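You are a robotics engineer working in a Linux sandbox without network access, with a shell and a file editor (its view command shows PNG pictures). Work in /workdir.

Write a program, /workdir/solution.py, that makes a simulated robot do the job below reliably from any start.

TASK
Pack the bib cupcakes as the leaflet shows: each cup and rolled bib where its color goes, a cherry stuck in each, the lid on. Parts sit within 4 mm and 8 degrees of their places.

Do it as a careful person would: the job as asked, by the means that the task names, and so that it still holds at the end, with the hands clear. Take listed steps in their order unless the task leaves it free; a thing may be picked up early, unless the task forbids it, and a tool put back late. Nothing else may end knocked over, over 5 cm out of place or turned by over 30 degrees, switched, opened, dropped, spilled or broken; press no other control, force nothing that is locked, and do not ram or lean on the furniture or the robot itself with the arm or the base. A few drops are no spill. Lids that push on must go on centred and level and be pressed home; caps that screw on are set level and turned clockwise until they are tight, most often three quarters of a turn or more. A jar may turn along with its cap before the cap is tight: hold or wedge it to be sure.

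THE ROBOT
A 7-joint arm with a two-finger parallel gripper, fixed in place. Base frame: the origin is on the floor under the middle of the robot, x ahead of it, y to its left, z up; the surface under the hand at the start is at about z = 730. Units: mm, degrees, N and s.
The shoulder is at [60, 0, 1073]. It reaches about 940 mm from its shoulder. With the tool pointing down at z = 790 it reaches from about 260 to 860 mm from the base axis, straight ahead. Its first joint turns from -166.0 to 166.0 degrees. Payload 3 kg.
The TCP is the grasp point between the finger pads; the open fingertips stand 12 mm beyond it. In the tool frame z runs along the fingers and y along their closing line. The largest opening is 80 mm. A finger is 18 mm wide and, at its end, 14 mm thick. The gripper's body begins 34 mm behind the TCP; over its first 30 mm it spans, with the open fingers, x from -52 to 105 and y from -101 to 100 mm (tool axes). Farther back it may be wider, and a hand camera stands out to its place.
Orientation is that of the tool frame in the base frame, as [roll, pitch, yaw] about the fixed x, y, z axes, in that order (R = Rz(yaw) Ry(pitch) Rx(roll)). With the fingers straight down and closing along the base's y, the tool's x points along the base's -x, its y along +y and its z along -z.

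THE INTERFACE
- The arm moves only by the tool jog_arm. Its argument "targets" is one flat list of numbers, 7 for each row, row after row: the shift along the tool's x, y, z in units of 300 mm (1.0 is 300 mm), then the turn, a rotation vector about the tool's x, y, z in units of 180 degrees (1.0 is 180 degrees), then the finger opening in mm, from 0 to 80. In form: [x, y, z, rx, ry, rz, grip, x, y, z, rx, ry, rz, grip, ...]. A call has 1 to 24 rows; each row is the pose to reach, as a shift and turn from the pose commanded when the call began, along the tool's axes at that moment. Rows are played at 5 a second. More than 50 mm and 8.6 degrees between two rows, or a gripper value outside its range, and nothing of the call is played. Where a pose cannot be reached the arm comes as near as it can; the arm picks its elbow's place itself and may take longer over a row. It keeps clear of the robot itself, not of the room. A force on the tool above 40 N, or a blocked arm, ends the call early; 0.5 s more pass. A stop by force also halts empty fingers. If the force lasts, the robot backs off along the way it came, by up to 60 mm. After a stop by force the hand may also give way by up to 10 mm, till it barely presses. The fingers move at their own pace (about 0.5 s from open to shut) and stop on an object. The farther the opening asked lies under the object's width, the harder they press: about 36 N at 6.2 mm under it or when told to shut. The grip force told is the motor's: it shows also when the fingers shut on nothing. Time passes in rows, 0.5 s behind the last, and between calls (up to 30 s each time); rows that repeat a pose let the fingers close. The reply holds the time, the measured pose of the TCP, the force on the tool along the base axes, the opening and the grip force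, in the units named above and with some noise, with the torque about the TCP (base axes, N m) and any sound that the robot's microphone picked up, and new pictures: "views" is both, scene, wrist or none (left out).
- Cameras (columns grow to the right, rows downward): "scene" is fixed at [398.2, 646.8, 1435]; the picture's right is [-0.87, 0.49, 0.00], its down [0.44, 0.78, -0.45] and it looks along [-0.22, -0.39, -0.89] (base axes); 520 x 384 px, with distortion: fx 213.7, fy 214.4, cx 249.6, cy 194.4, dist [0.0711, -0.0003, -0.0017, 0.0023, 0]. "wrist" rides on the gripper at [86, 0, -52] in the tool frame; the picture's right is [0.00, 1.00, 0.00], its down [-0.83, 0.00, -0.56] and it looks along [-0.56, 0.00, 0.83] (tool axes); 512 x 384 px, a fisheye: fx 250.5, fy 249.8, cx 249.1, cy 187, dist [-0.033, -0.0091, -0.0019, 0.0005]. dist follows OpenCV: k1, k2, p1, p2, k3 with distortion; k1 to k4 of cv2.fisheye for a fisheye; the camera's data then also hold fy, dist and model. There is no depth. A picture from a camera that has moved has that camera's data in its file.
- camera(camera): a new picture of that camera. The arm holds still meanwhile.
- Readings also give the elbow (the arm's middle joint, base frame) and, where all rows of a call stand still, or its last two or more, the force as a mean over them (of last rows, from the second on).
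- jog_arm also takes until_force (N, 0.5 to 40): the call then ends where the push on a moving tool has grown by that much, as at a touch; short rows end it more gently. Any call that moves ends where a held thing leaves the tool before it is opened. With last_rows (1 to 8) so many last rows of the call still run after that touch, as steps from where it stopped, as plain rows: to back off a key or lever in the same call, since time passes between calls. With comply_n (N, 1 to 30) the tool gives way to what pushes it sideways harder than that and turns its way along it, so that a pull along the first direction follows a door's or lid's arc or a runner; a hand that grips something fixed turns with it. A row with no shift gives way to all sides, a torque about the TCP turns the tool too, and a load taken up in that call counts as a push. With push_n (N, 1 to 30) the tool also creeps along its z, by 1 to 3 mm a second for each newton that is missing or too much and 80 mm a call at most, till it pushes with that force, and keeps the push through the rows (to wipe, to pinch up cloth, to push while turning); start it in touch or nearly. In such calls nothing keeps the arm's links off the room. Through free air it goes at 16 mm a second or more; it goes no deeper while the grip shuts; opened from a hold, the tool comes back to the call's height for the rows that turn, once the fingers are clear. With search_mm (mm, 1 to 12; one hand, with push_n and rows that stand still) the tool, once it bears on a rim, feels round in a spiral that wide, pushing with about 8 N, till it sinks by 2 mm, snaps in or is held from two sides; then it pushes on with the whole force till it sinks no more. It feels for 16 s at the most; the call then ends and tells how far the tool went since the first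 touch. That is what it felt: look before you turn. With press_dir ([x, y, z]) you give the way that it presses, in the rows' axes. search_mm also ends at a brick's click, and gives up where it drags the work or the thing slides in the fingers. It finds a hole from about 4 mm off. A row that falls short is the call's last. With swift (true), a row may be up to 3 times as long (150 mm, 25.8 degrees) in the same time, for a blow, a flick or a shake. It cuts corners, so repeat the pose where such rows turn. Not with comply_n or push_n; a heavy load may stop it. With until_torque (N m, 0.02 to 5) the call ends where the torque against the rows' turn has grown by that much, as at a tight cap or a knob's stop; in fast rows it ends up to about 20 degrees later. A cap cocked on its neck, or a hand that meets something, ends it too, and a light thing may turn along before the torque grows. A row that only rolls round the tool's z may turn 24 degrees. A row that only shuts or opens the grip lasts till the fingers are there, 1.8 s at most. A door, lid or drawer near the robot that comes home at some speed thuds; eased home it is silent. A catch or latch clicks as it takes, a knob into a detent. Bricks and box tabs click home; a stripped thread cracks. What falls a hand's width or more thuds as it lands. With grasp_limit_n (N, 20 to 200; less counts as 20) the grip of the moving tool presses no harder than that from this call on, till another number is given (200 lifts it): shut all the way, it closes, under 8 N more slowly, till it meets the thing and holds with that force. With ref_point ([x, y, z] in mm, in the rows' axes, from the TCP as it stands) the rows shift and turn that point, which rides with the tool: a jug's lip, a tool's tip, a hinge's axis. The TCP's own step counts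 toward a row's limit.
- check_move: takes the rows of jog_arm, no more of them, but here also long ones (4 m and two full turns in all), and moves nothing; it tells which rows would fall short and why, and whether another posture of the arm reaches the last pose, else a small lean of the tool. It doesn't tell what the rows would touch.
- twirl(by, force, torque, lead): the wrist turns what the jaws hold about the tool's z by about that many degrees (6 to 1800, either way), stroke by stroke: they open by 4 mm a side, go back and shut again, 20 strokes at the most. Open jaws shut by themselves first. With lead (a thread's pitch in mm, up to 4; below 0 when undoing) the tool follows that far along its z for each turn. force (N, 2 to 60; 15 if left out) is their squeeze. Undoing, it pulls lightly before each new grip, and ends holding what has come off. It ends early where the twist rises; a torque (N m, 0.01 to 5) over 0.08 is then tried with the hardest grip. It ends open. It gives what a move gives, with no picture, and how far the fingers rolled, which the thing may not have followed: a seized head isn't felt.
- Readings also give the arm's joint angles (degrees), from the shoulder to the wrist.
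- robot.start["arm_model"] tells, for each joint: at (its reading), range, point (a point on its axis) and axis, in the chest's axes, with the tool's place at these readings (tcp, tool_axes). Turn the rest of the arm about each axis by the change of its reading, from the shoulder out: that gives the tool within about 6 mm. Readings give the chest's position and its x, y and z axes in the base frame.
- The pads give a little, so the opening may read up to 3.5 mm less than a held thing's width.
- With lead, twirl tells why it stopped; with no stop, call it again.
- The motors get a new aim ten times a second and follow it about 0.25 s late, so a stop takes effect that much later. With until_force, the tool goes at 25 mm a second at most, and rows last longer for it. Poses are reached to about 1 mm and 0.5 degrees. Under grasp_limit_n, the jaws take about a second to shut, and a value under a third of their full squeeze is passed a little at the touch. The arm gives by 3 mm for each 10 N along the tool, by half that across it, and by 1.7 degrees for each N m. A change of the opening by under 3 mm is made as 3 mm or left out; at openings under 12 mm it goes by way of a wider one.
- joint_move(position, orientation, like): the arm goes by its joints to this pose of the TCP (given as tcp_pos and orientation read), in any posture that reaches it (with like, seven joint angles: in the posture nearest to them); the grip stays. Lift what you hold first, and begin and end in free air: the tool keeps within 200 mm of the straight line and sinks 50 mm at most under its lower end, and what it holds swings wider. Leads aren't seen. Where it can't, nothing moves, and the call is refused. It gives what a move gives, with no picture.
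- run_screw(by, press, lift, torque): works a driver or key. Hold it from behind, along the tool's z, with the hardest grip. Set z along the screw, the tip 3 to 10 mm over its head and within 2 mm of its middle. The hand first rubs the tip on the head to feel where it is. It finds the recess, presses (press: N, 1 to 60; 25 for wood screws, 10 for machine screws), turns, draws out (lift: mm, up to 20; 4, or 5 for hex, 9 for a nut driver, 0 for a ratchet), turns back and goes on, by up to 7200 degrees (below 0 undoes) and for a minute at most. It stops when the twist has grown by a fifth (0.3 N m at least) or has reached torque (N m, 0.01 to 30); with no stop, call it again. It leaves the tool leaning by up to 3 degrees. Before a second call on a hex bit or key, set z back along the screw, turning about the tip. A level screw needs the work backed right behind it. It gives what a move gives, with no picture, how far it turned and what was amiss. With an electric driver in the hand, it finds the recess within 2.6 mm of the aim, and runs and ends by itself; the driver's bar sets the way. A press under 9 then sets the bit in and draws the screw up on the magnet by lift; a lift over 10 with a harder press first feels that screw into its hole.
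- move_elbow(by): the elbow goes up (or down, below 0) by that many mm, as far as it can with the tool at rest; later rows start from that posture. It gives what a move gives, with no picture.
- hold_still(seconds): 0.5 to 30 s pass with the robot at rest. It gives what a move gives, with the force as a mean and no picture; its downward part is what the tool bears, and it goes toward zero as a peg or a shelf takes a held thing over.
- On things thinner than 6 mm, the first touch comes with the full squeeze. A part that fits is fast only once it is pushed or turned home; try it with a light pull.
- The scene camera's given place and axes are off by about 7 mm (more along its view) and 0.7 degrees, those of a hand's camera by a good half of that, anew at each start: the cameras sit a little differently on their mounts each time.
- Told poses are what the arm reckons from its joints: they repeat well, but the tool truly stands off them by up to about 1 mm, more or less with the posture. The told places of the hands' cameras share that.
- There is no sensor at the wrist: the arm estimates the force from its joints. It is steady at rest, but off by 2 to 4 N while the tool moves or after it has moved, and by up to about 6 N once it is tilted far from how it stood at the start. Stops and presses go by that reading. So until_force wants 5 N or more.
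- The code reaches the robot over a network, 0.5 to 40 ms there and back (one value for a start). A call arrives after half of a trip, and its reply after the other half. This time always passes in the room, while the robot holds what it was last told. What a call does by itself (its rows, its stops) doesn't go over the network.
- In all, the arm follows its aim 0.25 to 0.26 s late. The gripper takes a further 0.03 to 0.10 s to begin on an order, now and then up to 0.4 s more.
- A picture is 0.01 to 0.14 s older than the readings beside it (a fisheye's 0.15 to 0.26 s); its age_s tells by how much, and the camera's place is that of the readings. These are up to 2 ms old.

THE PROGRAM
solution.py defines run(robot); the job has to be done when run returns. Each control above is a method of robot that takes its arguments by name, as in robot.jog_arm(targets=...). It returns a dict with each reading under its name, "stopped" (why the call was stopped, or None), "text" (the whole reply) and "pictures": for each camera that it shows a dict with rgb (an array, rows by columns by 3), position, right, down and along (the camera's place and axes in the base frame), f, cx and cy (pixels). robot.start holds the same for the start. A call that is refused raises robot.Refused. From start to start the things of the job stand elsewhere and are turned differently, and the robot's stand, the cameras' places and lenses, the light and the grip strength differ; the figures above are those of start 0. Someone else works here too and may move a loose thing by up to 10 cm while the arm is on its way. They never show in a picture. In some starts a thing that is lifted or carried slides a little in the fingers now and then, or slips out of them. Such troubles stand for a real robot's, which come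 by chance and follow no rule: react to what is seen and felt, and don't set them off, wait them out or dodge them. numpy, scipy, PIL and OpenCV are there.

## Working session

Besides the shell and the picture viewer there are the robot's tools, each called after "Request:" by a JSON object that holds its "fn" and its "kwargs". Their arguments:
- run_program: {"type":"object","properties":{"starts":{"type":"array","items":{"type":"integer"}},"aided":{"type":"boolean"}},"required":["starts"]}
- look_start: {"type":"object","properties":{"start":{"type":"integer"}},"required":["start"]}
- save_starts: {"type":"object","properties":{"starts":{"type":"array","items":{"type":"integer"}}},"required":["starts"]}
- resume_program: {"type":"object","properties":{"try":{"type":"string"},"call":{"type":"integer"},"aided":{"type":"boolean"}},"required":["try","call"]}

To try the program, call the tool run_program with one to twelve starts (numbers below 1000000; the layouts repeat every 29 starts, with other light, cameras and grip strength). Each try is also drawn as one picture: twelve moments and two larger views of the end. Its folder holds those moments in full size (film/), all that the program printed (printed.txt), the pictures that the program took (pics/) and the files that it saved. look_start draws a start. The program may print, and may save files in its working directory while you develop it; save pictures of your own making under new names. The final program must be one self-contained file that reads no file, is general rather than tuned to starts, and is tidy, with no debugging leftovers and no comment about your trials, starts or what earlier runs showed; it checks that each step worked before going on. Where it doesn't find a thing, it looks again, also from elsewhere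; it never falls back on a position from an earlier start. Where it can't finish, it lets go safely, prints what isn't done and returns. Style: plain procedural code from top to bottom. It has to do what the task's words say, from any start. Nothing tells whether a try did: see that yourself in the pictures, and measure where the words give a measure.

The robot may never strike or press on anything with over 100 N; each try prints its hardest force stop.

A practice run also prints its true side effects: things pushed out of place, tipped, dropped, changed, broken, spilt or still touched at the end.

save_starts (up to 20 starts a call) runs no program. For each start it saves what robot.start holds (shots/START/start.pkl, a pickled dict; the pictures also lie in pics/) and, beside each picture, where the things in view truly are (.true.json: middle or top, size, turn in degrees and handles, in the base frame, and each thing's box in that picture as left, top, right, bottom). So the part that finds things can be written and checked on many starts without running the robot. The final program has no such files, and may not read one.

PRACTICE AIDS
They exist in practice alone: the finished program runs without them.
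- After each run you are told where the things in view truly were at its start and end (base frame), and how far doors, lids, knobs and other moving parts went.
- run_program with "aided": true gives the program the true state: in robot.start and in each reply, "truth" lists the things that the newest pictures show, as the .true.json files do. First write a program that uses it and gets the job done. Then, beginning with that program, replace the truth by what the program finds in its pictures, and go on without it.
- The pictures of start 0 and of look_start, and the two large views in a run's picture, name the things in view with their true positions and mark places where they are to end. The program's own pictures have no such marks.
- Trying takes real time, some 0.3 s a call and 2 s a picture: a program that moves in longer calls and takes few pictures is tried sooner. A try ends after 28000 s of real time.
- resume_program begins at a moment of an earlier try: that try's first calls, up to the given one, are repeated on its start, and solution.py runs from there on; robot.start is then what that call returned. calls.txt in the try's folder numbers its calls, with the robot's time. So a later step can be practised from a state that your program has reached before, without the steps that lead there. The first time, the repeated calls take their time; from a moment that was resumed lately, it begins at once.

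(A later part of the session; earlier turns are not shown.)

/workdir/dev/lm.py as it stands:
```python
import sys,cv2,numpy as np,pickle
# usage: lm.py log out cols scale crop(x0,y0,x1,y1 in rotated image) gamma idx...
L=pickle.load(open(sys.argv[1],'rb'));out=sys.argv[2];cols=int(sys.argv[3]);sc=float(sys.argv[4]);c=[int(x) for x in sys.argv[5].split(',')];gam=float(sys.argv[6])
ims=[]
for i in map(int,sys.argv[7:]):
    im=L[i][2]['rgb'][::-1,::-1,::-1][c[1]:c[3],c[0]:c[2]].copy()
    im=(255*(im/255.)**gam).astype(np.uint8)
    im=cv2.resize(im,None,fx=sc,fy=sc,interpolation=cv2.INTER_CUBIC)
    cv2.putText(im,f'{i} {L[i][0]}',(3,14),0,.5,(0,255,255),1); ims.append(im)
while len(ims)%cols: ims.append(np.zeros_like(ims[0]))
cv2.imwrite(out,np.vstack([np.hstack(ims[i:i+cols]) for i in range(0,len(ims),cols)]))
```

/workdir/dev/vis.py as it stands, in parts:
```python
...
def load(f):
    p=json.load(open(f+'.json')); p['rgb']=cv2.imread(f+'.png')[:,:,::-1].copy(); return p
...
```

View /workdir/start0/pics/000_wrist.png

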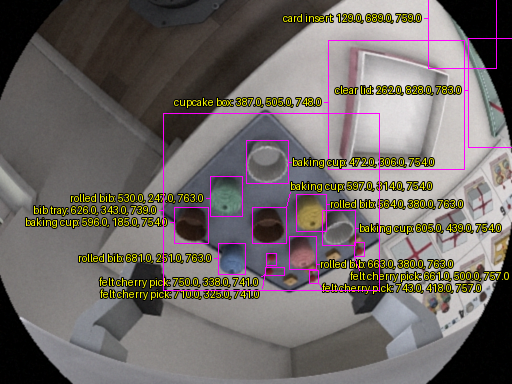

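View /workdir/start0/pics/000_scene.png

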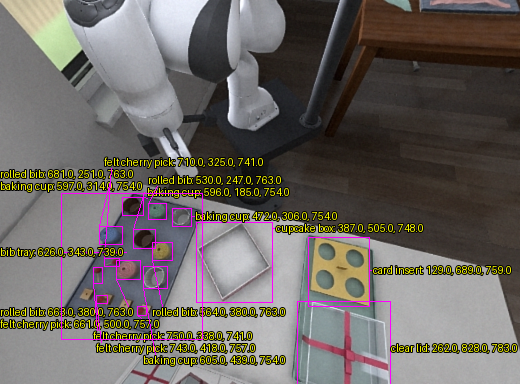

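```bash
cd /workdir; cat dev/tab.py; python dev/tab.py | head -120; cat shots/14/pics/000_scene.true.json | head -c 2500; python dev/lm.py runs/005_start14/log.pkl dev/a.png 4 0.8 0,0,512,384 1 0 2 6 8 11 14 18 21 26 27 31 36
```

```text
import json,pickle,numpy as np,cv2,os
for s in range(29):
    if not os.path.exists(f'shots/{s}'): continue
    st=pickle.load(open(f'shots/{s}/start.pkl','rb'))
    th={}
    for c in('scene','wrist'):
        for t in json.load(open(f'shots/{s}/pics/000_{c}.true.json'))['things']:
            th[(t['name'],tuple(t['centre']))]=t
    print(s,'tcp',st['tcp_pos'],st['orientation'],'chest',st['chest position'],'scene',st['pictures']['scene']['position'])
    for k in sorted(th):
        t=th[k]
        if t['name'] in('baking cup','rolled bib') : continue
        print('   ',t['name'],t['centre'],t['size'],t['yaw'],t['tilt'],t['foot_top_z'], 'r=%d'%np.hypot(*t['centre'][:2]))
0 tcp [391.9, 285.9, 1019.2] [-180.0, 0.0, 179.9] chest [0.1, 0.1, 1072.9] scene [ 398.2  646.8 1435. ]
    bib tray [626.0, 343.0, 739.0] [260.0, 370.0, 19.0] -45.0 0 [730.0, 749.0] r=713
    card insert [129.0, 689.0, 759.0] [154.0, 154.0, 48.0] -44.0 0 [735.0, 783.0] r=700
    clear lid [262.0, 828.0, 783.0] [169.0, 169.0, 96.0] -44.0 0 [735.0, 831.0] r=868
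    cupcake box [387.0, 505.0, 748.0] [169.0, 169.0, 36.0] 91.0 0 [730.0, 766.0] r=636
    felt cherry pick [661.0, 500.0, 757.0] [18.0, 17.0, 43.0] -45.0 3 [734.0, 779.0] r=828
    felt cherry pick [710.0, 325.0, 741.0] [18.0, 17.0, 43.0] -103.0 78 [728.0, 754.0] r=780
    felt cherry pick [743.0, 418.0, 757.0] [18.0, 17.0, 43.0] -45.0 3 [734.0, 779.0] r=852
    felt cherry pick [750.0, 338.0, 741.0] [18.0, 17.0, 43.0] -16.0 78 [728.0, 754.0] r=822
1 tcp [236.3, 344.3, 998.8] [180.0, 0.0, -180.0] chest [0.1, -0.1, 1073.0] scene [ 221.   500.2 1274.2]
    card insert [110.0, 611.0, 757.0] [154.0, 154.0, 48.0] 58.0 2 [730.0, 783.0] r=620
    clear lid [334.0, 689.0, 783.0] [169.0, 169.0, 96.0] -47.0 0 [735.0, 831.0] r=765
    cupcake box [446.0, 438.0, 748.0] [169.0, 169.0, 36.0] 128.0 0 [730.0, 766.0] r=625
    felt cherry pick [690.0, 395.0, 757.0] [18.0, 17.0, 43.0] -47.0 3 [734.0, 779.0] r=795
    felt cherry pick [755.0, 187.0, 744.0] [18.0, 17.0, 43.0] -121.0 92 [735.0, 754.0] r=777
    felt cherry pick [772.0, 271.0, 741.0] [18.0, 17.0, 43.0] -176.0 78 [728.0, 754.0] r=818
    felt cherry pick [813.0, 238.0, 744.0] [18.0, 17.0, 43.0] -114.0 93 [735.0, 754.0] r=847
    lid tray [265.0, 625.0, 736.0] [200.0, 370.0, 13.0] -47.0 0 [730.0, 743.0] r=678
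2 tcp [375.5, 415.1, 1002.9] [-180.0, 0.0, 180.0] chest [-0.0, 0.1, 1073.0] scene [ 397.5  648.4 1435.2]
    bib tray [626.0, 343.0, 739.0] [260.0, 370.0, 19.0] -45.0 0 [730.0, 749.0] r=713
    card insert [123.0, 687.0, 759.0] [154.0, 154.0, 48.0] -53.0 0 [735.0, 783.0] r=697
    clear lid [277.0, 802.0, 783.0] [169.0, 169.0, 96.0] -53.0 0 [735.0, 831.0] r=848
    cupcake box [377.0, 544.0, 748.0] [169.0, 169.0, 36.0] 170.0 0 [730.0, 766.0] r=661
    felt cherry pick [620.0, 496.0, 741.0] [18.0, 17.0, 43.0] 134.0 78 [728.0, 754.0] r=793
    felt cherry pick [686.0, 434.0, 741.0] [18.0, 17.0, 43.0] -143.0 78 [728.0, 754.0] r=811
    felt cherry pick [699.0, 302.0, 741.0] [18.0, 17.0, 43.0] 176.0 78 [728.0, 754.0] r=761
    felt cherry pick [734.0, 375.0, 741.0] [18.0, 17.0, 43.0] -133.0 78 [728.0, 754.0] r=824
3 tcp [200.6, 464.3, 996.1] [180.0, 0.0, 180.0] chest [-0.0, 0.0, 1073.0] scene [ 399.9  648.2 1434.8]
    card insert [88.0, 643.0, 759.0] [154.0, 154.0, 48.0] -50.0 0 [735.0, 783.0] r=648
    clear lid [237.0, 766.0, 783.0] [169.0, 169.0, 96.0] -50.0 0 [735.0, 831.0] r=801
    cupcake box [332.0, 527.0, 748.0] [169.0, 169.0, 36.0] 40.0 0 [730.0, 766.0] r=622
    felt cherry pick [590.0, 500.0, 757.0] [18.0, 17.0, 43.0] -45.0 3 [734.0, 779.0] r=773
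    felt cherry pick [631.0, 458.0, 757.0] [18.0, 17.0, 43.0] -45.0 3 [734.0, 779.0] r=779
    felt cherry pick [662.0, 341.0, 741.0] [18.0, 17.0, 43.0] 123.0 78 [728.0, 754.0] r=744
    felt cherry pick [672.0, 418.0, 757.0] [18.0, 17.0, 43.0] -45.0 3 [734.0, 779.0] r=791
    lid tray [164.0, 706.0, 736.0] [200.0, 370.0, 13.0] -50.0 0 [730.0, 743.0] r=724
4 tcp [69.2, 515.8, 1006.8] [179.9, 0.1, -180.0] chest [0.1, -0.0, 1073.0] scene [ 400.6  646.5 1433.8]
    card insert [95.0, 718.0, 759.0] [154.0, 154.0, 48.0] -52.0 0 [735.0, 783.0] r=724
    clear lid [248.0, 837.0, 783.0] [169.0, 169.0, 96.0] -52.0 0 [735.0, 831.0] r=872
    cupcake box [344.0, 576.0, 748.0] [169.0, 169.0, 36.0] -106.0 0 [730.0, 766.0] r=670
    felt cherry pick [663.0, 443.0, 741.0] [18.0, 17.0, 43.0] 43.0 78 [728.0, 754.0] r=797
    felt cherry pick [664.0, 337.0, 741.0] [18.0, 17.0, 43.0] 114.0 78 [728.0, 754.0] r=744
    felt cherry pick [725.0, 325.0, 741.0] [18.0, 17.0, 43.0] 124.0 78 [728.0, 754.0] r=794
    felt cherry pick [745.0, 361.0, 741.0] [18.0, 17.0, 43.0] 39.0 78 [728.0, 754.0] r=827
    lid tray [173.0, 779.0, 736.0] [200.0, 370.0, 13.0] -52.0 0 [730.0, 743.0] r=797
5 tcp [392.0, 285.9, 982.6] [-180.0, 0.0, 180.0] chest [0.1, 0.1, 1072.9] scene [ 399.   646.7 1435.4]
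    bib tray [661.0, 378.0, 739.0] [260.0, 370.0, 19.0] -45.0 0 [730.0, 749.0] r=761
    card insert [172.0, 700.0, 759.0] [154.0, 154.0, 48.0] -44.0 0 [735.0, 783.0] r=720
    clear lid [306.0, 839.0, 783.0] [169.0, 169.0, 96.0] -44.0 0 [735.0, 831.0] r=893
    cupcake box [368.0, 553.0, 748.0] [169.0, 169.0, 36.0] 107.0 0 [730.0, 766.0] r=664
    felt cherry pick [682.0, 511.0, 741.0] [18.0, 17.0, 43.0] 53.0 78 [728.0, 754.0] r=852
    felt cherry pick [713.0, 475.0, 741.0] [18.0, 17.0, 43.0] 6.0 78 [728.0, 754.0] r=856
    felt cherry pick [743.0, 437.0, 741.0] [18.0, 17.0, 43.0] -174.0 78 [728.0, 754.0] r=861
    felt cherry pick [768.0, 372.0, 741.0] [18.0, 17.0, 43.0] 165.0 78 [728.0, 754.0] r=853
6 tcp [360.5, 131.7, 1068.8] [180.0, 0.0, 180.0] chest [0.1, 0.0, 1073.0] scene [  53.1  647.7 1435.6]
    bib tray [520.0, 308.0, 739.0] [260.0, 370.0, 19.0] -45.0 0 [730.0, 749.0] r=604
    card insert [30.0, 619.0, 759.0] [154.0, 154.0, 48.0] -45.0 0 [735.0, 783.0] r=619
    clear lid [166.0, 756.0, 783.0] [169.0, 169.0, 96.0] -45.0 0 [735.0, 831.0] r=774
    cupcake box [281.0, 506.0, 748.0] [169.0, 169.0, 36.0] 133.0 0 [730.0, 766.0] r=578
    felt cherry pick [582.0, 268.0, 741.0] [18.0, 17.0, 43.0] 170.0 78 [728.0, 754.0] r=640
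    felt cherry pick [596.0, 423.0, 757.0] [18.0, 17.0, 43.0] -45.0 3 [734.0, 779.0] r=730
    felt cherry pick [637.0, 382.0, 757.0] [18.0, 17.0, 43.0] -45.0 3 [734.0, 779.0] r=742
    felt cherry pick [678.0, 341.0, 757.0] [18.0, 17.0, 43.0] -45.0 3 [734.0, 779.0] r=758
7 tcp [472.8, -108.1, 990.2] [180.0, 0.0, -180.0] chest [0.1, 0.1, 1073.1] scene [ 224.9  498.5 1436. ]
    bib tray [635.0, -100.0, 739.0] [260.0, 370.0, 19.0] -90.0 0 [730.0, 749.0] r=642
    card insert [509.0, 468.0, 759.0] [154.0, 154.0, 48.0] -90.0 0 [735.0, 783.0] r=691
    clear lid [702.0, 467.0, 783.0] [169.0, 169.0, 96.0] -90.0 0 [735.0, 831.0] r=843
    cupcake box [596.0, 178.0, 748.0] [169.0, 169.0, 36.0] -99.0 0 [730.0, 766.0] r=622
    felt cherry pick [669.0, -84.0, 741.0] [18.0, 17.0, 43.0] 122.0 78 [728.0, 754.0] r=674
    felt cherry pick [671.0, -9.0, 741.0] [18.0, 17.0, 43.0] -75.0 78 [728.0, 754.0] r=671
    felt cherry pick [712.0, -85.0, 741.0] [18.0, 17.0, 43.0] 133.0 78 [728.0, 754.0] r=717
    felt cherry pick [726.0, -206.0, 741.0] [18.0, 17.0, 43.0] 65.0 78 [728.0, 754.0] r=754
8 tcp [439.8, 170.6, 1059.3] [-180.0, 0.0, 179.9] chest [0.0, 0.1, 1072.9] scene [ 400.4  646.4 1434.5]
    bib tray [626.0, 272.0, 739.0] [260.0, 370.0, 19.0] -45.0 0 [730.0, 749.0] r=682
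    card insert [136.0, 614.0, 759.0] [154.0, 154.0, 48.0] -45.0 0 [735.0, 783.0] r=628
    clear lid [274.0, 749.0, 783.0] [169.0, 169.0, 96.0] -45.0 0 [735.0, 831.0] r=797
    cupcake box [408.0, 425.0, 748.0] [169.0, 169.0, 36.0] -146.0 0 [730.0, 766.0] r=589
    felt cherry pick [661.0, 429.0, 757.0] [18.0, 17.0, 43.0] -45.0 3 [734.0, 779.0] r=788
    felt cherry pick [671.0, 180.0, 741.0] [18.0, 17.0, 43.0] -79.0 78 [728.0, 754.0] r=694
    felt cherry pick [702.0, 388.0, 757.0] [18.0, 17.0, 43.0] -45.0 3 [734.0, 779.0] r=802
    felt cherry pick [743.0, 347.0, 757.0] [18.0, 17.0, 43.0] -45.0 3 [734.0, 779.0] r=820
9 tcp [530.4, 81.0, 998.9] [-180.0, -0.1, -179.8] chest [0.0, -0.1, 1073.1] scene [ 220.6  498.1 1434.5]
    bib tray [626.0, 343.0, 739.0] [260.0, 370.0, 19.0] -45.0 0 [730.0, 749.0] r=713
    card insert [130.0, 644.0, 757.0] [154.0, 154.0, 48.0] 128.0 2 [730.0, 783.0] r=656
    clear lid [286.0, 803.0, 783.0] [169.0, 169.0, 96.0] -44.0 0 [735.0, 831.0] r=852
    cupcake box [402.0, 569.0, 748.0] [169.0, 169.0, 36.0] 67.0 0 [730.0, 766.0] r=696
    felt cherry pick [457.0, 331.0, 741.0] [18.0, 17.0, 43.0] 133.0 78 [728.0, 754.0] r=564
    felt cherry pick [661.0, 500.0, 757.0] [18.0, 17.0, 43.0] -45.0 3 [734.0, 779.0] r=828
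    felt cherry pick [743.0, 418.0, 757.0] [18.0, 17.0, 43.0] -45.0 3 [734.0, 779.0] r=852
    felt cherry pick [784.0, 376.0, 757.0] [18.0, 17.0, 43.0] -45.0 3 [734.0, 779.0] r=869
10 tcp [389.8, 288.6, 1049.0] [-180.0, 0.0, -180.0] chest [0.2, -0.1, 1073.0] scene [  52.9  647.7 1434.5]
    bib tray [555.0, 343.0, 739.0] [260.0, 370.0, 19.0] -45.0 0 [730.0, 749.0] r=652
    card insert [66.0, 679.0, 759.0] [154.0, 154.0, 48.0] -41.0 0 [735.0, 783.0] r=682
    clear lid [193.0, 824.0, 783.0] [169.0, 169.0, 96.0] -41.0 0 [735.0, 831.0] r=846
    cupcake box [307.0, 570.0, 748.0] [169.0, 169.0, 36.0] 149.0 0 [730.0, 766.0] r=647
    felt cherry pick [612.0, 316.0, 741.0] [18.0, 17.0, 43.0] 117.0 78 [728.0, 754.0] r=688
    felt cherry pick [652.0, 333.0, 741.0] [18.0, 17.0, 43.0] -130.0 78 [728.0, 754.0] r=732
    felt cherry pick [674.0, 306.0, 741.0] [18.0, 17.0, 43.0] 108.0 78 [728.0, 754.0] r=740
11 tcp [333.8, -246.4, 995.2] [179.9, 0.0, -179.9] chest [-0.0, 0.1, 1072.9] scene [ 401.  -497.7 1434.1]
    bib tray [635.0, -200.0, 739.0] [260.0, 370.0, 19.0] -90.0 0 [730.0, 749.0] r=665
    card insert [518.0, 361.0, 759.0] [154.0, 154.0, 48.0] -94.0 0 [735.0, 783.0] r=631
    clear lid [711.0, 348.0, 783.0] [169.0, 169.0, 96.0] -94.0 0 [735.0, 831.0] r=791
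    cupcake box [625.0, 108.0, 748.0] [169.0, 169.0, 36.0] -71.0 0 [730.0, 766.0] r=634
    felt cherry pick [580.0, -293.0, 741.0] [18.0, 17.0, 43.0] -60.0 78 [728.0, 754.0] r=649
    felt cherry pick [770.0, -172.0, 757.0] [18.0, 17.0, 43.0] -90.0 3 [734.0, 779.0] r=788
    felt cherry pick [770.0, -114.0, 757.0] [18.0, 17.0, 43.0] -90.0 3 [734.0, 779.0] r=778
12 tcp [507.2, 236.4, 990.6] [-180.0, 0.0, 179.9] chest [0.2, 0.2, 1072.8] scene [ 221.8  648.1 1435.1]
    bib tray [626.0, 343.0, 739.0] [260.0, 370.0, 19.0] -45.0 0 [730.0, 749.0] r=713
    card insert [128.0, 693.0, 759.0] [154.0, 154.0, 48.0] -47.0 0 [735.0, 783.0] r=704
    clear lid [269.0, 826.0, 783.0] [169.0, 169.0, 96.0] -47.0 0 [735.0, 831.0] r=868
    cupcake box [378.0, 548.0, 748.0] [169.0, 169.0, 36.0] -46.0 0 [730.0, 766.0] r=665
    felt cherry pick [661.0, 499.0, 757.0] [18.0, 17.0, 43.0] -45.0 3 [734.0, 779.0] r=828
    felt cherry pick [702.0, 458.0, 757.0] [18.0, 17.0, 43.0] -45.0 3 [734.0, 779.0] r=838
    felt cherry pick [718.0, 338.0, 741.0] [18.0, 17.0, 43.0] -79.0 78 [728.0, 754.0] r=793
    felt cherry pick [748.0, 373.0, 741.0] [18.0, 17.0, 43.0] 173.0 78 [728.0, 754.0] r=835
13 tcp [463.3, -67.6, 973.7] [-180.0, 0.0, -180.0] chest [0.0, -0.3, 1072.9] scene [ 400.1  497.3 1435.1]
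    bib tray [674.0, 215.0, 739.0] [260.0, 370.0, 19.0] -46.0 0 [730.0, 749.0] r=707
    card insert [181.0, 518.0, 757.0] [154.0, 154.0, 48.0] 142.0 2 [730.0, 783.0] r=548
    clear lid [332.0, 699.0, 783.0] [169.0, 169.0, 96.0] -45.0 0 [735.0, 831.0] r=773
    cupcake box [484.0, 450.0, 748.0] [169.0, 169.0, 36.0] -95.0 0 [730.0, 766.0] r=660
{"time_s": 0.0, "things": [{"name": "cupcake box", "centre": [364.0, 362.0, 748.0], "size": [169.0, 169.0, 36.0], "yaw": -19.0, "tilt": 0, "foot_top_z": [730.0, 766.0], "box": [218, 173, 265, 208]}, {"name": "card insert", "centre": [121.0, 555.0, 759.0], "size": [154.0, 154.0, 48.0], "yaw": -50.0, "tilt": 0, "foot_top_z": [735.0, 783.0], "box": [176, 155, 217, 180]}, {"name": "clear lid", "centre": [268.0, 679.0, 783.0], "size": [169.0, 169.0, 96.0], "yaw": -50.0, "tilt": 0, "foot_top_z": [735.0, 831.0], "box": [205, 134, 247, 168]}, {"name": "baking cup", "centre": [465.0, 165.0, 754.0], "size": [56.0, 56.0, 38.0], "yaw": -44.0, "tilt": 0, "foot_top_z": [735.0, 773.0], "box": [260, 211, 274, 227]}, {"name": "rolled bib", "centre": [628.0, 231.0, 763.0], "size": [48.0, 47.0, 56.0], "yaw": -137.0, "tilt": 0, "foot_top_z": [735.0, 791.0], "box": [300, 200, 312, 215]}, {"name": "felt cherry pick", "centre": [653.0, 360.0, 757.0], "size": [18.0, 17.0, 43.0], "yaw": -45.0, "tilt": 3, "foot_top_z": [734.0, 779.0]}, {"name": "baking cup", "centre": [584.0, 49.0, 754.0], "size": [56.0, 56.0, 38.0], "yaw": -44.0, "tilt": 0, "foot_top_z": [735.0, 773.0], "box": [295, 234, 310, 252]}, {"name": "rolled bib", "centre": [531.0, 232.0, 763.0], "size": [48.0, 47.0, 56.0], "yaw": 26.0, "tilt": 0, "foot_top_z": [735.0, 791.0], "box": [276, 200, 288, 215]}, {"name": "felt cherry pick", "centre": [725.0, 247.0, 741.0], "size": [18.0, 17.0, 43.0], "yaw":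 -77.0, "tilt": 78, "foot_top_z": [728.0, 754.0], "box": [322, 206, 332, 210]}, {"name": "baking cup", "centre": [590.0, 174.0, 754.0], "size": [56.0, 56.0, 38.0], "yaw": -44.0, "tilt": 0, "foot_top_z": [735.0, 773.0], "box": [291, 210, 306, 226]}, {"name": "rolled bib", "centre": [525.0, 107.0, 763.0], "size": [48.0, 47.0, 56.0], "yaw": 96.0, "tilt": 0, "foot_top_z": [735.0, 791.0], "box": [277, 222, 291, 238]}, {"name": "felt cherry pick", "centre": [721.0, 164.0, 741.0], "size": [18.0, 17.0, 43.0], "yaw": 101.0, "tilt": 78, "foot_top_z": [728.0, 754.0], "box": [326, 219, 337, 224]}, {"name": "baking cup", "centre": [579.0, 300.0, 754.0], "size": [56.0, 56.0, 38.0], "yaw": -58.0, "tilt": 0, "foot_top_z": [735.0, 773.0], "box": [284, 190, 298, 204]}, {"name": "rolled bib", "centre": [645.0, 102.0, 763.0], "size": [48.0, 47.0, 56.0], "yaw": 175.0, "tilt": 0, "foot_top_z": [735.0, 791.0], "box": [310, 222, 324, 239]}, {"name": "felt cherry pick", "centre": [667.0, 295.0, 741.0], "size": [18.0, 17.0, 43.0], "yaw": -171.0, "tilt"
```

View /workdir/dev/a.png

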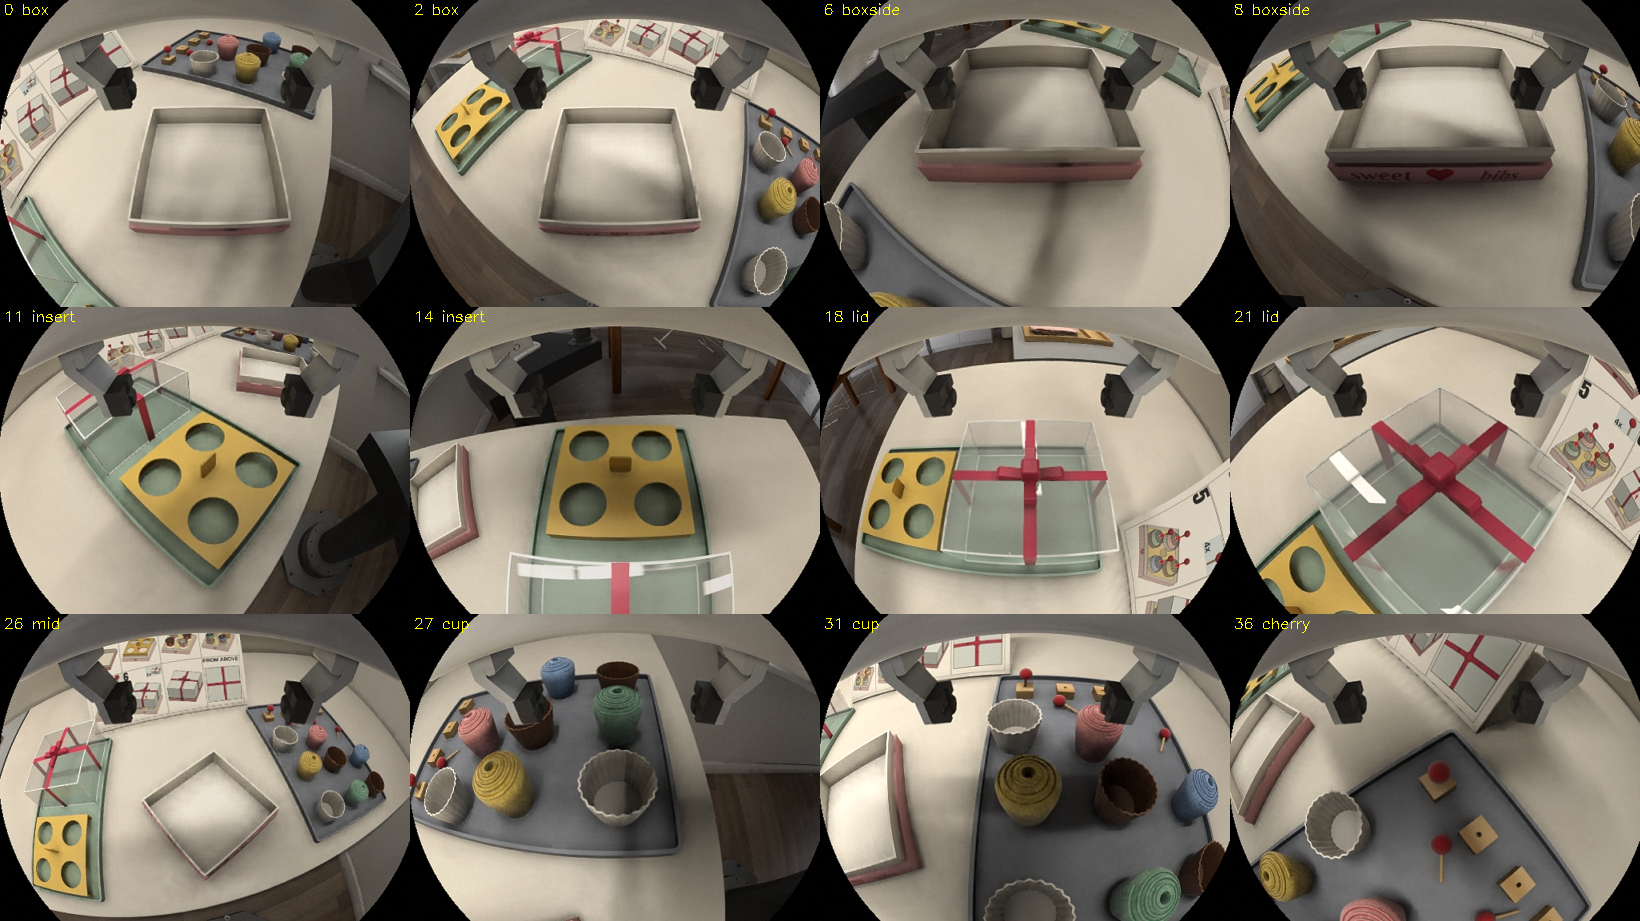

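```bash
cd /workdir; mkdir -p src; cat > src/a_head.py <<'EOF'
"""Pack the bib cupcakes: insert, four cups, four rolled bibs, four cherries, lid.

Units are mm, degrees and N. A tool pose is [x, y, z, heading, tilt, roll]. A thing is a dict with its
kind, its colour, its place p and its axes R. The place is the middle of its foot (of the ball, for a cherry).
"""
import itertools

import cv2
import numpy as np
from scipy.ndimage import map_coordinates
from scipy.optimize import least_squares
from scipy.spatial.transform import Rotation

# The leaflet's plan, seen from the heart on the box: place in the box (x right, y back), cup, bib.
PLAN = [((-40.5, -40.5), "brown", "green"), ((40.5, -40.5), "white", "blue"),
        ((-40.5, 40.5), "white", "pink"), ((40.5, 40.5), "brown", "yellow")]

TABLE = 730.0
TRAY_FLOOR = TABLE + 5
BOX_FLOOR = 4.0         # heights above the foot of the box
BOX_SHOULDER = 22.0
BOX_TOP = 36.0
PLATE = 20.0            # top of the insert's plate above its foot
BALL = 8.8              # radius of a cherry
STICK = 34.3            # from the middle of the ball to the tip of the stick

UP = np.array([0.0, 0.0, 1.0])
FLIP = np.diag([-1.0, 1.0, -1.0])

S = {}                  # what the program knows at the moment


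class Trouble(Exception):
    """A step did not work out."""


# ---------------------------------------------------------------- geometry

def turn(vector):
    return Rotation.from_rotvec(vector, degrees=True).as_matrix()


def rz(angle):
    c, s = np.cos(np.radians(angle)), np.sin(np.radians(angle))
    return np.array([[c, -s, 0], [s, c, 0], [0, 0, 1]])


def way(angle):
    return rz(angle)[:, 0]


def bearing(v):
    return np.degrees(np.arctan2(v[1], v[0]))


def wrap(angle, period=360):
    return (angle + period / 2) % period - period / 2


def size(v):
    return np.linalg.norm(v, axis=-1)


def unit(v):
    return v / (size(v)[..., None] + 1e-12)


def between(a, b):
    return np.degrees(np.arccos(np.clip(unit(a) @ unit(b), -1, 1)))


def align(a, b):
    """The shortest turn that takes direction a to direction b."""
    axis = np.cross(a, b)
    return turn(between(a, b) * (unit(axis) if size(axis) > 1e-9 else way(bearing(a) + 90)))


def grid(*values):
    return np.array(list(itertools.product(*values)), float)


def make(kind, p, R=np.eye(3), colour=None):
    return {"kind": kind, "colour": colour, "p": np.array(p, float), "R": np.array(R, float)}


def world(thing, points):
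    return np.asarray(points, float) @ thing["R"].T + thing["p"]


def local(thing, points):
    return (np.asarray(points, float) - thing["p"]) @ thing["R"]


def lean(thing):
    return between(thing["R"][:, 2], UP)


def yaw(thing):
    return bearing(thing["R"][:, 0])


def name(thing):
    return " ".join(filter(None, [thing["colour"] if thing["kind"] in ("cup", "bib") else None, thing["kind"]]))


def axes(pose):
    """The tool's axes. The camera trails the heading; a positive tilt points the fingers along it."""
    return rz(pose[3]) @ turn([pose[5], -pose[4], 0]) @ FLIP


def pose_of(p, R, near=None):
    """The pose of a tool frame, with the heading wound to where the last joint has room."""
    near = bearing(p) + 45 if near is None else near
    q = Rotation.from_matrix(R @ FLIP).as_quat()
    heading = near + wrap(2 * np.degrees(np.arctan2(q[2], q[3])) - near)
    swing = Rotation.from_matrix(rz(-heading) @ R @ FLIP).as_rotvec(degrees=True)
    return np.r_[p, heading, -swing[1], swing[0]]


def aimed(p, heading, tilt=0.0, roll=0.0):
    return pose_of(p, axes([0, 0, 0, heading, tilt, roll]))


def shifted(pose, by):
    return pose + np.r_[by, 0, 0, 0]

EOF
cat > src/b_move.py <<'EOF'

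# ---------------------------------------------------------------- the arm and the room it needs

def arm(joints):
    """Place, axes and Jacobian of the tool at these joint angles."""
    model = S["arm"]
    R, shift, lines, points = np.eye(3), np.zeros(3), [], []
    for axis, cross, point, angle in zip(model["axis"], model["cross"], model["point"],
                                         np.radians(joints - model["at"])):
        lines.append(R @ axis)
        points.append(R @ point + shift)
        r = np.eye(3) + np.sin(angle) * cross + (1 - np.cos(angle)) * cross @ cross
        shift, R = shift + R @ (point - r @ point), R @ r
    p, lines = R @ model["tcp"] + shift, np.array(lines)
    return p, R @ model["tool"], np.vstack([np.cross(lines, p - np.array(points)).T, 200 * lines.T])


def follow(joints, poses):
    """The joint angles after following the poses; None near a limit, a stretched elbow or a straight wrist."""
    low, high = S["arm"]["range"].T
    for pose in poses:
        goal = axes(pose)
        for _ in range(6):
            p, R, J = arm(joints)
            miss = np.r_[pose[:3] - p, 200 * Rotation.from_matrix(goal @ R.T).as_rotvec()]
            if size(miss) < 1:
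                break
            joints = joints + np.degrees(J.T @ np.linalg.solve(J @ J.T + 25 * np.eye(6), miss))
        else:
            return None
        room = np.minimum(joints - low, high - joints).min()
        if min(room - 5, joints[3] - 34, joints[5] - 14) < S["slack"]:
            return None
    return joints


def hand_points(opening):
    """Points on the hand in the tool frame, and a radius round each."""
    parts = [grid([-20, 0, 20], range(-100, 101, 10), [-34]), grid([-30, 30], range(-100, 101, 25), [-64, -100]),
             grid([-52, -36], [-21, 0, 21], [-37, -75])]
    for x, z in (100, -42), (110, -56), (115, -72), (86, -48), (72, -55), (45, -62):
        parts.append(grid([x], [-18, 0, 18], [z]))
    for z, inner, outer in (12.3, 0, 14.2), (3, 0, 14.2), (-6, 0, 15), (-20, 4, 26), (-30, 8, 34):
        y = opening / 2 + np.linspace(inner, outer, 4)
        parts.append(grid([-9, -3, 3, 9], np.r_[y, -y], [z]))
    points = np.vstack(parts + [grid([0], [0], [-120, -170, -220])])
    return points, np.r_[np.zeros(len(points) - 3), 55, 60, 75]


def frame_of(half_x, half_y, thick, height):
    return [((s * (half_x - thick / 2), 0, height / 2), (thick / 2, half_y, height / 2)) for s in (-1, 1)] + \
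           [((0, s * (half_y - thick / 2), height / 2), (half_x, thick / 2, height / 2)) for s in (-1, 1)]


# The solids of each kind: middle and half sizes of a block, or middle, radius and half height of a cylinder.
SOLIDS = {
    "box": frame_of(84.5, 84.5, 6.1, BOX_SHOULDER) + frame_of(81, 81, 2.6, BOX_TOP),
    "insert": [((0, 0, 10), (77.2, 77.2, 10)), ((0, 0, 34), (12, 1, 14))],
    "lid": [((0, 0, 39), (84.5, 84.5, 39)), ((0, 0, 87), (8, 8, 9)), ((0, 0, 82), (33, 7, 4)),
            ((0, 0, 82), (7, 33, 4))],
    "cup": [((0, 0, 28.5), (27.5, 9.5)), ((0, 0, 9.5), (24.5, 9.5))],
    "bib": [((0, 0, 28), (24, 28))],
    "cherry": [((0, 0, 0), (BALL, BALL)), ((0, 0, -STICK / 2), (2, STICK / 2))],
    "holder": [((0, 0, 7), (11, 11, 7))],
    "tray": frame_of(130, 185, 5, 13),
    "leaflet": [((0, 165, -40), (215, 165, 45))],
}


def distance(thing, points):
    """Distance of each point from a thing; below 0 inside it."""
    points, nearest = local(thing, points), np.inf
    for middle, half in SOLIDS[thing["kind"]]:
        d = points - middle
        if len(half) == 2:
            d = np.stack([size(d[..., :2]), d[..., 2]], -1)
        d = abs(d) - half
        nearest = np.minimum(nearest, size(np.maximum(d, 0)) + np.minimum(d.max(-1), 0))
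    return nearest


def corners(thing):
    """Points spread over the outside of a thing, in its own frame."""
    points = []
    for middle, half in SOLIDS[thing["kind"]]:
        if len(half) == 2:
            points += [middle + way(a) * half[0] + UP * z for a in range(0, 360, 30) for z in (-half[1], half[1])]
        else:
            points += list(middle + grid(np.linspace(-1, 1, 7), np.linspace(-1, 1, 7), [-1, 1]) * half)
    return np.array(points)


def clearance(poses, opening, skip=(), load=None):
    """The least room that the hand, and a load given in the tool frame, has at these poses."""
    points, radius = hand_points(opening)
    if load is not None:
        points = np.vstack([points, world(load, corners(load))])
        radius = np.r_[radius, np.zeros(len(points) - len(radius))]
    points = np.array([points @ axes(pose).T + pose[:3] for pose in poses])
    raised = points[..., 2] > 1e9 if load is not None else (points - np.array(poses)[:, None, :3]) @ UP < 1e9
    room = points[..., 2] - radius - TRAY_FLOOR
    room = room[:, size(hand_points(opening)[0][:, [0, 2]]) > 16].min() if load is None else room.min()
    for thing in S["things"]:
        if not any(thing is other for other in skip):
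            room = min(room, (distance(thing, points) - radius).min())
    return room


def steps(start, stops, length=45.0):
    """Rows of poses from the start through the stops."""
    rows = []
    for stop in stops:
        d = stop - start
        count = int(np.ceil(max(size(d[:3]) / length, (abs(d[3]) + size(d[4:])) / 8, 1e-3)))
        rows += [start + d * (i + 1) / count for i in range(count)]
        start = stop
    return rows


def route(start, joints, goal, load=None, then=()):
    """Stops of a free way to the goal, and the joint angles at the end of what follows it; None if there is none."""
    for rise in 0, 40, 110:
        top = max(start[2], goal[2]) + rise
        up, over = (np.r_[pose[:2], top, pose[3:]] for pose in (start, goal))
        middle = (up + over) / 2 * [1, 1, 1, 1, 0, 0]
        reach = np.clip(min(size(up[:2]), size(over[:2])), 480, 620)
        near = [np.r_[unit(pose[:2]) * reach, pose[2:4], 0, 0] for pose in (up, over)]
        for stops in [up, over], [up, middle, over], [up, *near, over]:
            rows = steps(start, stops + [goal])
            need = min(12, clearance([start], S["opening"], load=load) - 1, clearance([goal], S["opening"], load=load) - 1)
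            if clearance(steps(start, stops + [goal], 20), S["opening"], load=load) >= need:
                end = follow(joints, rows + steps(goal, then))
                if end is not None:
                    return stops + [goal], end
    return None


# ---------------------------------------------------------------- moving

def note(reply):
    """Take over the readings of a reply."""
    R = Rotation.from_euler("xyz", reply["orientation"], degrees=True).as_matrix()
    S["joints"] = np.array(reply["joint angles"], float)
    near = S["pose"][3] if "pose" in S else S["joints"][0] + S["joints"][2] - S["joints"][6]
    S["pose"] = pose_of(np.array(reply["tcp_pos"], float), R, near)
    S["width"], S["force"] = reply["gripper_width"], np.array(reply["wrist_force"], float)
    return reply


def play(stops, length=45.0, **options):
    """Move through the stops. Returns why the arm stopped early, or None."""
    rows = steps(S["pose"], stops, length)
    while rows:
        part, rows = rows[:22], rows[22:]
        p, R, targets = S["pose"][:3], axes(S["pose"]), []
        for pose in part + part[-1:]:
            twist = Rotation.from_matrix(R.T @ axes(pose)).as_rotvec() / np.pi
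            targets += [*(R.T @ (pose[:3] - p) / 300), *twist, S["opening"]]
        reply = S["robot"].jog_arm(targets=[float(t) for t in targets], **options)
        S["pose"] = part[-1] if not reply["stopped"] else min(part, key=lambda r: size(r[:3] - reply["tcp_pos"]))
        if note(reply)["stopped"]:
            return reply["stopped"]
    return None


def set_grip(opening, **options):
    S["opening"] = float(opening)
    note(S["robot"].jog_arm(targets=[0, 0, 0, 0, 0, 0, S["opening"]] * 3, **options))


def travel(goal):
    found = route(S["pose"], S["joints"], goal, S["load"])
    if found is None:
        raise Trouble("no free way for the arm")
    why = play(found[0], 45 if S["load"] is None else 30)
    if why:
        raise Trouble("the arm stopped: %s" % why)


def begin(robot):
    model, chest = robot.start["arm_model"], np.array(robot.start["chest position"])
    S.clear()
    S.update(robot=robot, things=[], load=None, opening=80.0, slack=0, lens=np.zeros(6))
    S["arm"] = {"at": np.array(model["at"]), "range": np.array(model["range"]), "axis": np.array(model["axis"]),
                "cross": [np.cross(np.eye(3), axis) for axis in model["axis"]],
                "point": model["point"] + chest, "tcp": model["tcp"] + chest, "tool": np.array(model["tool_axes"]).T}
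    note(robot.start)

EOF
python - <<'EOF'
import pickle,numpy as np
for s in (0,7,14):
    st=pickle.load(open(f'/workdir/shots/{s}/start.pkl','rb')); print(st['arm_model']['range'],st['joint angles'],st['chest axes']); 
print(st.keys()); print({k:v for k,v in st['pictures']['wrist'].items() if k!='rgb'})
L=pickle.load(open('/workdir/runs/006_start14/log.pkl','rb')); print(L[3][1])
EOF
ls runs/006_start14 runs/006_start14/pics | head -30; head -20 runs/006_start14/calls.txt; df -h /workdir | tail -1
```

```text
[[-164.0, 164.0], [-99.0, 99.0], [-164.0, 164.0], [6.0, 174.0], [-164.0, 164.0], [-33.0, 179.0], [-209.0, 119.0]] [40.2, -15.0, 0.5, 143.4, 0.2, 51.7, 40.6] [[1.0, 0.0, 0.0], [0.0, 1.0, 0.0], [0.0, 0.0, 1.0]]
[[-164.0, 164.0], [-99.0, 99.0], [-164.0, 164.0], [6.0, 174.0], [-164.0, 164.0], [-33.0, 179.0], [-209.0, 119.0]] [6.7, -15.3, -21.6, 147.3, -7.6, 47.2, -9.0] [[1.0, 0.0004, 0.0], [-0.0004, 1.0, 0.0], [0.0, 0.0, 1.0]]
[[-164.0, 164.0], [-99.0, 99.0], [-164.0, 164.0], [6.0, 174.0], [-164.0, 164.0], [-33.0, 179.0], [-209.0, 119.0]] [51.9, -3.9, 0.0, 132.6, 0.0, 51.3, 52.0] [[1.0, 0.0, 0.0], [0.0, 1.0, 0.0], [0.0, 0.0, 1.0]]
dict_keys(['stopped', 'text', 'time_s', 'tcp_pos', 'orientation', 'wrist_force', 'moment', 'gripper_width', 'grasp_force', 'joint angles', 'elbow', 'chest position', 'chest axes', 'pictures', 'arm_model'])
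{'position': array([ 280.1,  394.1, 1062.9]), 'right': array([ 2.e-04,  1.e+00, -4.e-04]), 'down': array([0.8264, 0.    , 0.5631]), 'along': array([ 5.631e-01, -4.000e-04, -8.264e-01]), 'f': 250.5, 'cx': 249.1, 'cy': 187.0, 'fy': 249.8, 'dist': array([-0.033 , -0.0091, -0.0019,  0.0005]), 'model': 'fisheye', 'age_s': 0.215}
{'stopped': None, 'text': "time_s: 45.7\ntcp_pos: [465.6, 165.4, 835.2]\norientation: [-180.0, 0.0, -179.9]\nwrist_force: [0.6, 1.4, 1.2]\nmoment: [-0.15, 0.08, -0.06]\ngripper_width: 76.0\ngrasp_force: 0.1\njoint angles: [20.1, 9.7, 1.9, 149.2, -0.8, 21.1, 22.6]\nelbow: [185.2, 49.0, 1371.0]\njoints allow a turn about the tool's z of: [100.0, -270.0]\nchest position: [0.1, 0.1, 1073.0]\nchest axes: [[1.0, 0.0, 0.0], [0.0, 1.0, 0.0], [0.0, 0.0, 1.0]]", 'time_s': 45.7, 'tcp_pos': [465.6, 165.4, 835.2], 'orientation': [-180.0, 0.0, -179.9], 'wrist_force': [0.6, 1.4, 1.2], 'moment': [-0.15, 0.08, -0.06], 'gripper_width': 76.0, 'grasp_force': 0.1, 'joint angles': [20.1, 9.7, 1.9, 149.2, -0.8, 21.1, 22.6], 'elbow': [185.2, 49.0, 1371.0], "joints allow a turn about the tool's z of": [100.0, -270.0], 'chest position': [0.1, 0.1, 1073.0], 'chest axes': [[1.0, 0.0, 0.0], [0.0, 1.0, 0.0], [0.0, 0.0, 1.0]], 'truth': [{'name': 'cupcake box', 'centre': [364.0, 362.0, 748.0], 'size': [169.0, 169.0, 36.0], 'yaw': -19.0, 'tilt': 0, 'foot_top_z': [730.0, 766.0]}, {'name': 'card insert', 'centre': [364.0, 362.0, 758.0], 'size': [154.0, 154.0, 48.0], 'yaw': -19.0, 'tilt': 0, 'foot_top_z': [734.0, 782.0]}, {'name': 'clear lid', 'centre': [268.0, 679.0, 783.0], 'size': [169.0, 169.0, 96.0], 'yaw': -50.0, 'tilt': 0, 'foot_top_z': [735.0, 831.0]}, {'name': 'baking cup', 'centre': [465.0, 165.0, 754.0], 'size': [56.0, 56.0, 38.0], 'yaw': -44.0, 'tilt': 0, 'foot_top_z': [735.0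, 773.0]}, {'name': 'rolled bib', 'centre': [628.0, 231.0, 763.0], 'size': [48.0, 47.0, 56.0], 'yaw': -137.0, 'tilt': 0, 'foot_top_z': [735.0, 791.0]}, {'name': 'baking cup', 'centre': [584.0, 49.0, 754.0], 'size': [56.0, 56.0, 38.0], 'yaw': -44.0, 'tilt': 0, 'foot_top_z': [735.0, 773.0]}, {'name': 'rolled bib', 'centre': [531.0, 232.0, 763.0], 'size': [48.0, 47.0, 56.0], 'yaw': 26.0, 'tilt': 0, 'foot_top_z': [735.0, 791.0]}, {'name': 'felt cherry pick', 'centre': [725.0, 247.0, 741.0], 'size': [18.0, 17.0, 43.0], 'yaw': -77.0, 'tilt': 78, 'foot_top_z': [728.0, 754.0]}, {'name': 'baking cup', 'centre': [590.0, 174.0, 754.0], 'size': [56.0, 56.0, 38.0], 'yaw': -44.0, 'tilt': 0, 'foot_top_z': [735.0, 773.0]}, {'name': 'rolled bib', 'centre': [525.0, 107.0, 763.0], 'size': [48.0, 47.0, 56.0], 'yaw': 96.0, 'tilt': 0, 'foot_top_z': [735.0, 791.0]}, {'name': 'felt cherry pick', 'centre': [721.0, 164.0, 741.0], 'size': [18.0, 17.0, 43.0], 'yaw': 101.0, 'tilt': 78, 'foot_top_z': [728.0, 754.0]}, {'name': 'baking cup', 'centre': [579.0, 300.0, 754.0], 'size': [56.0, 56.0, 38.0], 'yaw': -58.0, 'tilt': 0, 'foot_top_z': [735.0, 773.0]}, {'name': 'rolled bib', 'centre': [645.0, 102.0, 763.0], 'size': [48.0, 47.0, 56.0], 'yaw': 175.0, 'tilt': 0, 'foot_top_z': [735.0, 791.0]}, {'name': 'bib tray', 'centre': [619.0, 203.0, 739.0], 'size': [260.0, 370.0, 19.0], 'yaw': -44.0, 'tilt': 0, 'foot_top_z': [730.0, 749.0]}]}
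runs/006_start14:
calls.txt
film
film.png
log.pkl
pics
printed.txt
solution.py

runs/006_start14/pics:
000_scene.json
000_scene.png
000_wrist.json
000_wrist.png
019_wrist.json
019_wrist.png
023_wrist.json
023_wrist.png
035_wrist.json
035_wrist.png
040_wrist.json
040_wrist.png
045_wrist.json
045_wrist.png
049_wrist.json
049_wrist.png
059_wrist.json
059_wrist.png
062_wrist.json
062_wrist.png
1 0.7 s jog_arm
2 2.5 s jog_arm
3 3.8 s jog_arm
4 5.1 s jog_arm
5 6.4 s jog_arm
6 7.7 s jog_arm
7 9.1 s jog_arm
8 10.4 s jog_arm
9 11.7 s jog_arm
10 13.0 s jog_arm
11 14.5 s jog_arm
12 17.2 s jog_arm
13 18.3 s jog_arm
14 20.1 s jog_arm
15 21.4 s jog_arm
16 21.4 s camera
17 24.1 s jog_arm
18 26.2 s jog_arm
19 26.2 s camera
20 27.9 s jog_arm
/dev/vda        252G  1.6G   80G   2% /
```

```bash
cd /workdir; cat > dev/rec.py <<'EOF'

# ---------------- dev: recording proxy
import pickle, time
np.set_printoptions(suppress=True, precision=1, linewidth=170)
class Rec:
    def __init__(s, robot):
        s.r = robot; s.start = robot.start; s.Refused = robot.Refused; s.log = []; s.n = 0; s.tag = ''
        s.truth = robot.start.get('truth', []); s.add('start', {}, robot.start)
    def add(s, call, kw, rep):
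        e = {k: v for k, v in rep.items() if k not in ('pictures', 'text')}
        e['n'] = s.n; e['call'] = call; e['tag'] = s.tag; e['kw'] = {k: v for k, v in kw.items() if k != 'targets'}
        e['text'] = [l for l in rep['text'].split('\n') if l.split(':')[0] not in rep]
        e['opening'] = S.get('opening', 80.)
        e['pictures'] = {c: {k: v for k, v in p.items() if k != 'rgb'} for c, p in (rep.get('pictures') or {}).items()}
        if e['pictures'] and 'truth' in rep: s.truth = rep['truth']
        s.log.append(e)
    def __getattr__(s, call):
        def f(**kw):
            rep = getattr(s.r, call)(**kw); s.n += 1; s.add(call, kw, rep); return rep
        return f
    def save(s): pickle.dump(s.log, open('log.pkl', 'wb'))
EOF
cat > dev/collect.py <<'EOF'
KIND={'cupcake box':'box','card insert':'insert','clear lid':'lid','baking cup':'cup','rolled bib':'bib','felt cherry pick':'cherry','bib tray':'tray'}
def snap(tag):
    S['robot'].tag=tag; note(S['robot'].camera(camera='wrist'))
def tr(k): return [t for t in S['robot'].truth if KIND.get(t['name'])==k]
def view(tag,poses):
    for q in poses:
        if follow(S['joints'],steps(S['pose'],[q])) is None and route(S['pose'],S['joints'],q) is None: continue
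        try: travel(q); snap(tag); return True
        except Trouble as e: print(tag,e)
    print('no view',tag); return False
def run(robot):
    R=Rec(robot); begin(R); T={}
    try:
        def sv(b,r=450):
            view('survey',[aimed(np.r_[way(b)[:2]*r,1060],b)])
            for k in KIND.values():
                if len(tr(k))>=len(T.get(k,[])): T[k]=tr(k)
        sv(bearing(S['pose']))
        c=lambda k:np.array(T[k][0]['centre'])
        if not T['box']: sv(40)
        sv(bearing(c('box'))); sv(bearing(c('box'))-27); sv(bearing(c('box'))+27)
        S['things']=[make('lid',c('lid')-UP*48,rz(T['lid'][0]['yaw']))]
        p=c('insert'); b=bearing(p)
        for az,t in((b,0),(b-90,-25),(b+90,0)):
            q=np.r_[p[:2],850]-way(az)*(10 if t else 0)
            view('insert',[aimed(q+UP*dz,az,t) for dz in(0,25,50)])
        p=c('lid'); b=bearing(p)
        for az in(b,b+50):
            view('lid',[aimed(np.r_[p[:2]*k,910],az,t) for k,t in((1,0),(.95,5),(.92,10),(.88,15),(.82,15))])
        p=c('box'); b=bearing(p); y=b+wrap(T['box'][0]['yaw']-b,90)
        for az in(y,y-90,y+90,y+180):
            view('box',[aimed(np.r_[p[:2],850]-way(az)*d,az,t) for d,t in((70,0),(70,-12),(55,-12),(55,-25),(30,-25))])
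        p=c('tray'); b=bearing(p)
        view('tray',[aimed(np.r_[p[:2]-way(b)[:2]*60,960],b)])
        view('tray',[aimed(np.r_[p[:2]+way(b)[:2]*d,920],b+40) for d in (40,0,-40)])
        for k,n in(('cup',2),('bib',2),('cherry',4)):
            for t in sorted(tr(k) if len(tr(k))>=len(T[k]) else T[k],key=lambda t:t['centre'][1])[:n]:
                p=np.array(t['centre']); b=bearing(p)+(40 if k=='cup' else 0)
                view(k,[aimed(np.r_[p[:2]-way(b)[:2]*d,840],b,tl) for d,tl in((0,0),(0,-10),(20,8),(40,12),(70,15))])
    finally: R.save()
EOF
cat src/a_head.py src/b_move.py dev/rec.py dev/collect.py > solution.py; python -c "
import solution as s,pickle,numpy as np,time
class R: start=pickle.load(open('shots/0/start.pkl','rb'))
s.begin(R); print(s.S['pose']); t=time.time(); print(s.route(s.S['pose'],s.S['joints'],s.aimed([300,600,850],150,-20))); print(time.time()-t)
for r in range(400,900,30): print(r,[ (lambda j: None if j is None else j[[3,5]].round())(s.follow(s.S['joints'],s.steps(s.S['pose'],[s.aimed(s.way(36)*r+s.UP*772,36,t)]))) for t in(-15,0,15,30)])
"
```

```text
[ 391.9  285.9 1019.2   -0.1   -0.    -0. ]
([array([ 391.9,  285.9, 1019.2,   -0.1,   -0. ,   -0. ]), array([ 300. ,  600. , 1019.2,  150. ,  -20. ,    0. ]), array([300., 600., 850., 150., -20.,   0.])], array([ 62. ,  36.6,  11.8, 100. , -33.7,  53.6, -55.6]))
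0.016637086868286133
400 [array([153.,  26.]), None, None, None]
430 [array([148.,  29.]), None, None, None]
460 [array([142.,  32.]), None, None, None]
490 [array([136.,  35.]), None, None, None]
520 [array([130.,  38.]), array([141.,  15.]), None, None]
550 [array([124.,  41.]), array([135.,  18.]), None, None]
580 [array([118.,  44.]), array([129.,  21.]), None, None]
610 [array([111.,  47.]), array([123.,  25.]), None, None]
640 [array([103.,  51.]), array([116.,  28.]), None, None]
670 [array([95., 55.]), array([109.,  31.]), None, None]
700 [array([86., 59.]), array([102.,  35.]), None, None]
730 [array([76., 64.]), array([94., 39.]), array([105.,  15.]), None]
760 [array([63., 70.]), array([84., 43.]), array([98., 19.]), None]
790 [array([40., 81.]), array([74., 49.]), array([89., 24.]), None]
820 [None, array([60., 55.]), array([79., 28.]), None]
850 [None, None, array([67., 34.]), None]
880 [None, None, array([51., 42.]), array([68., 16.])]
```

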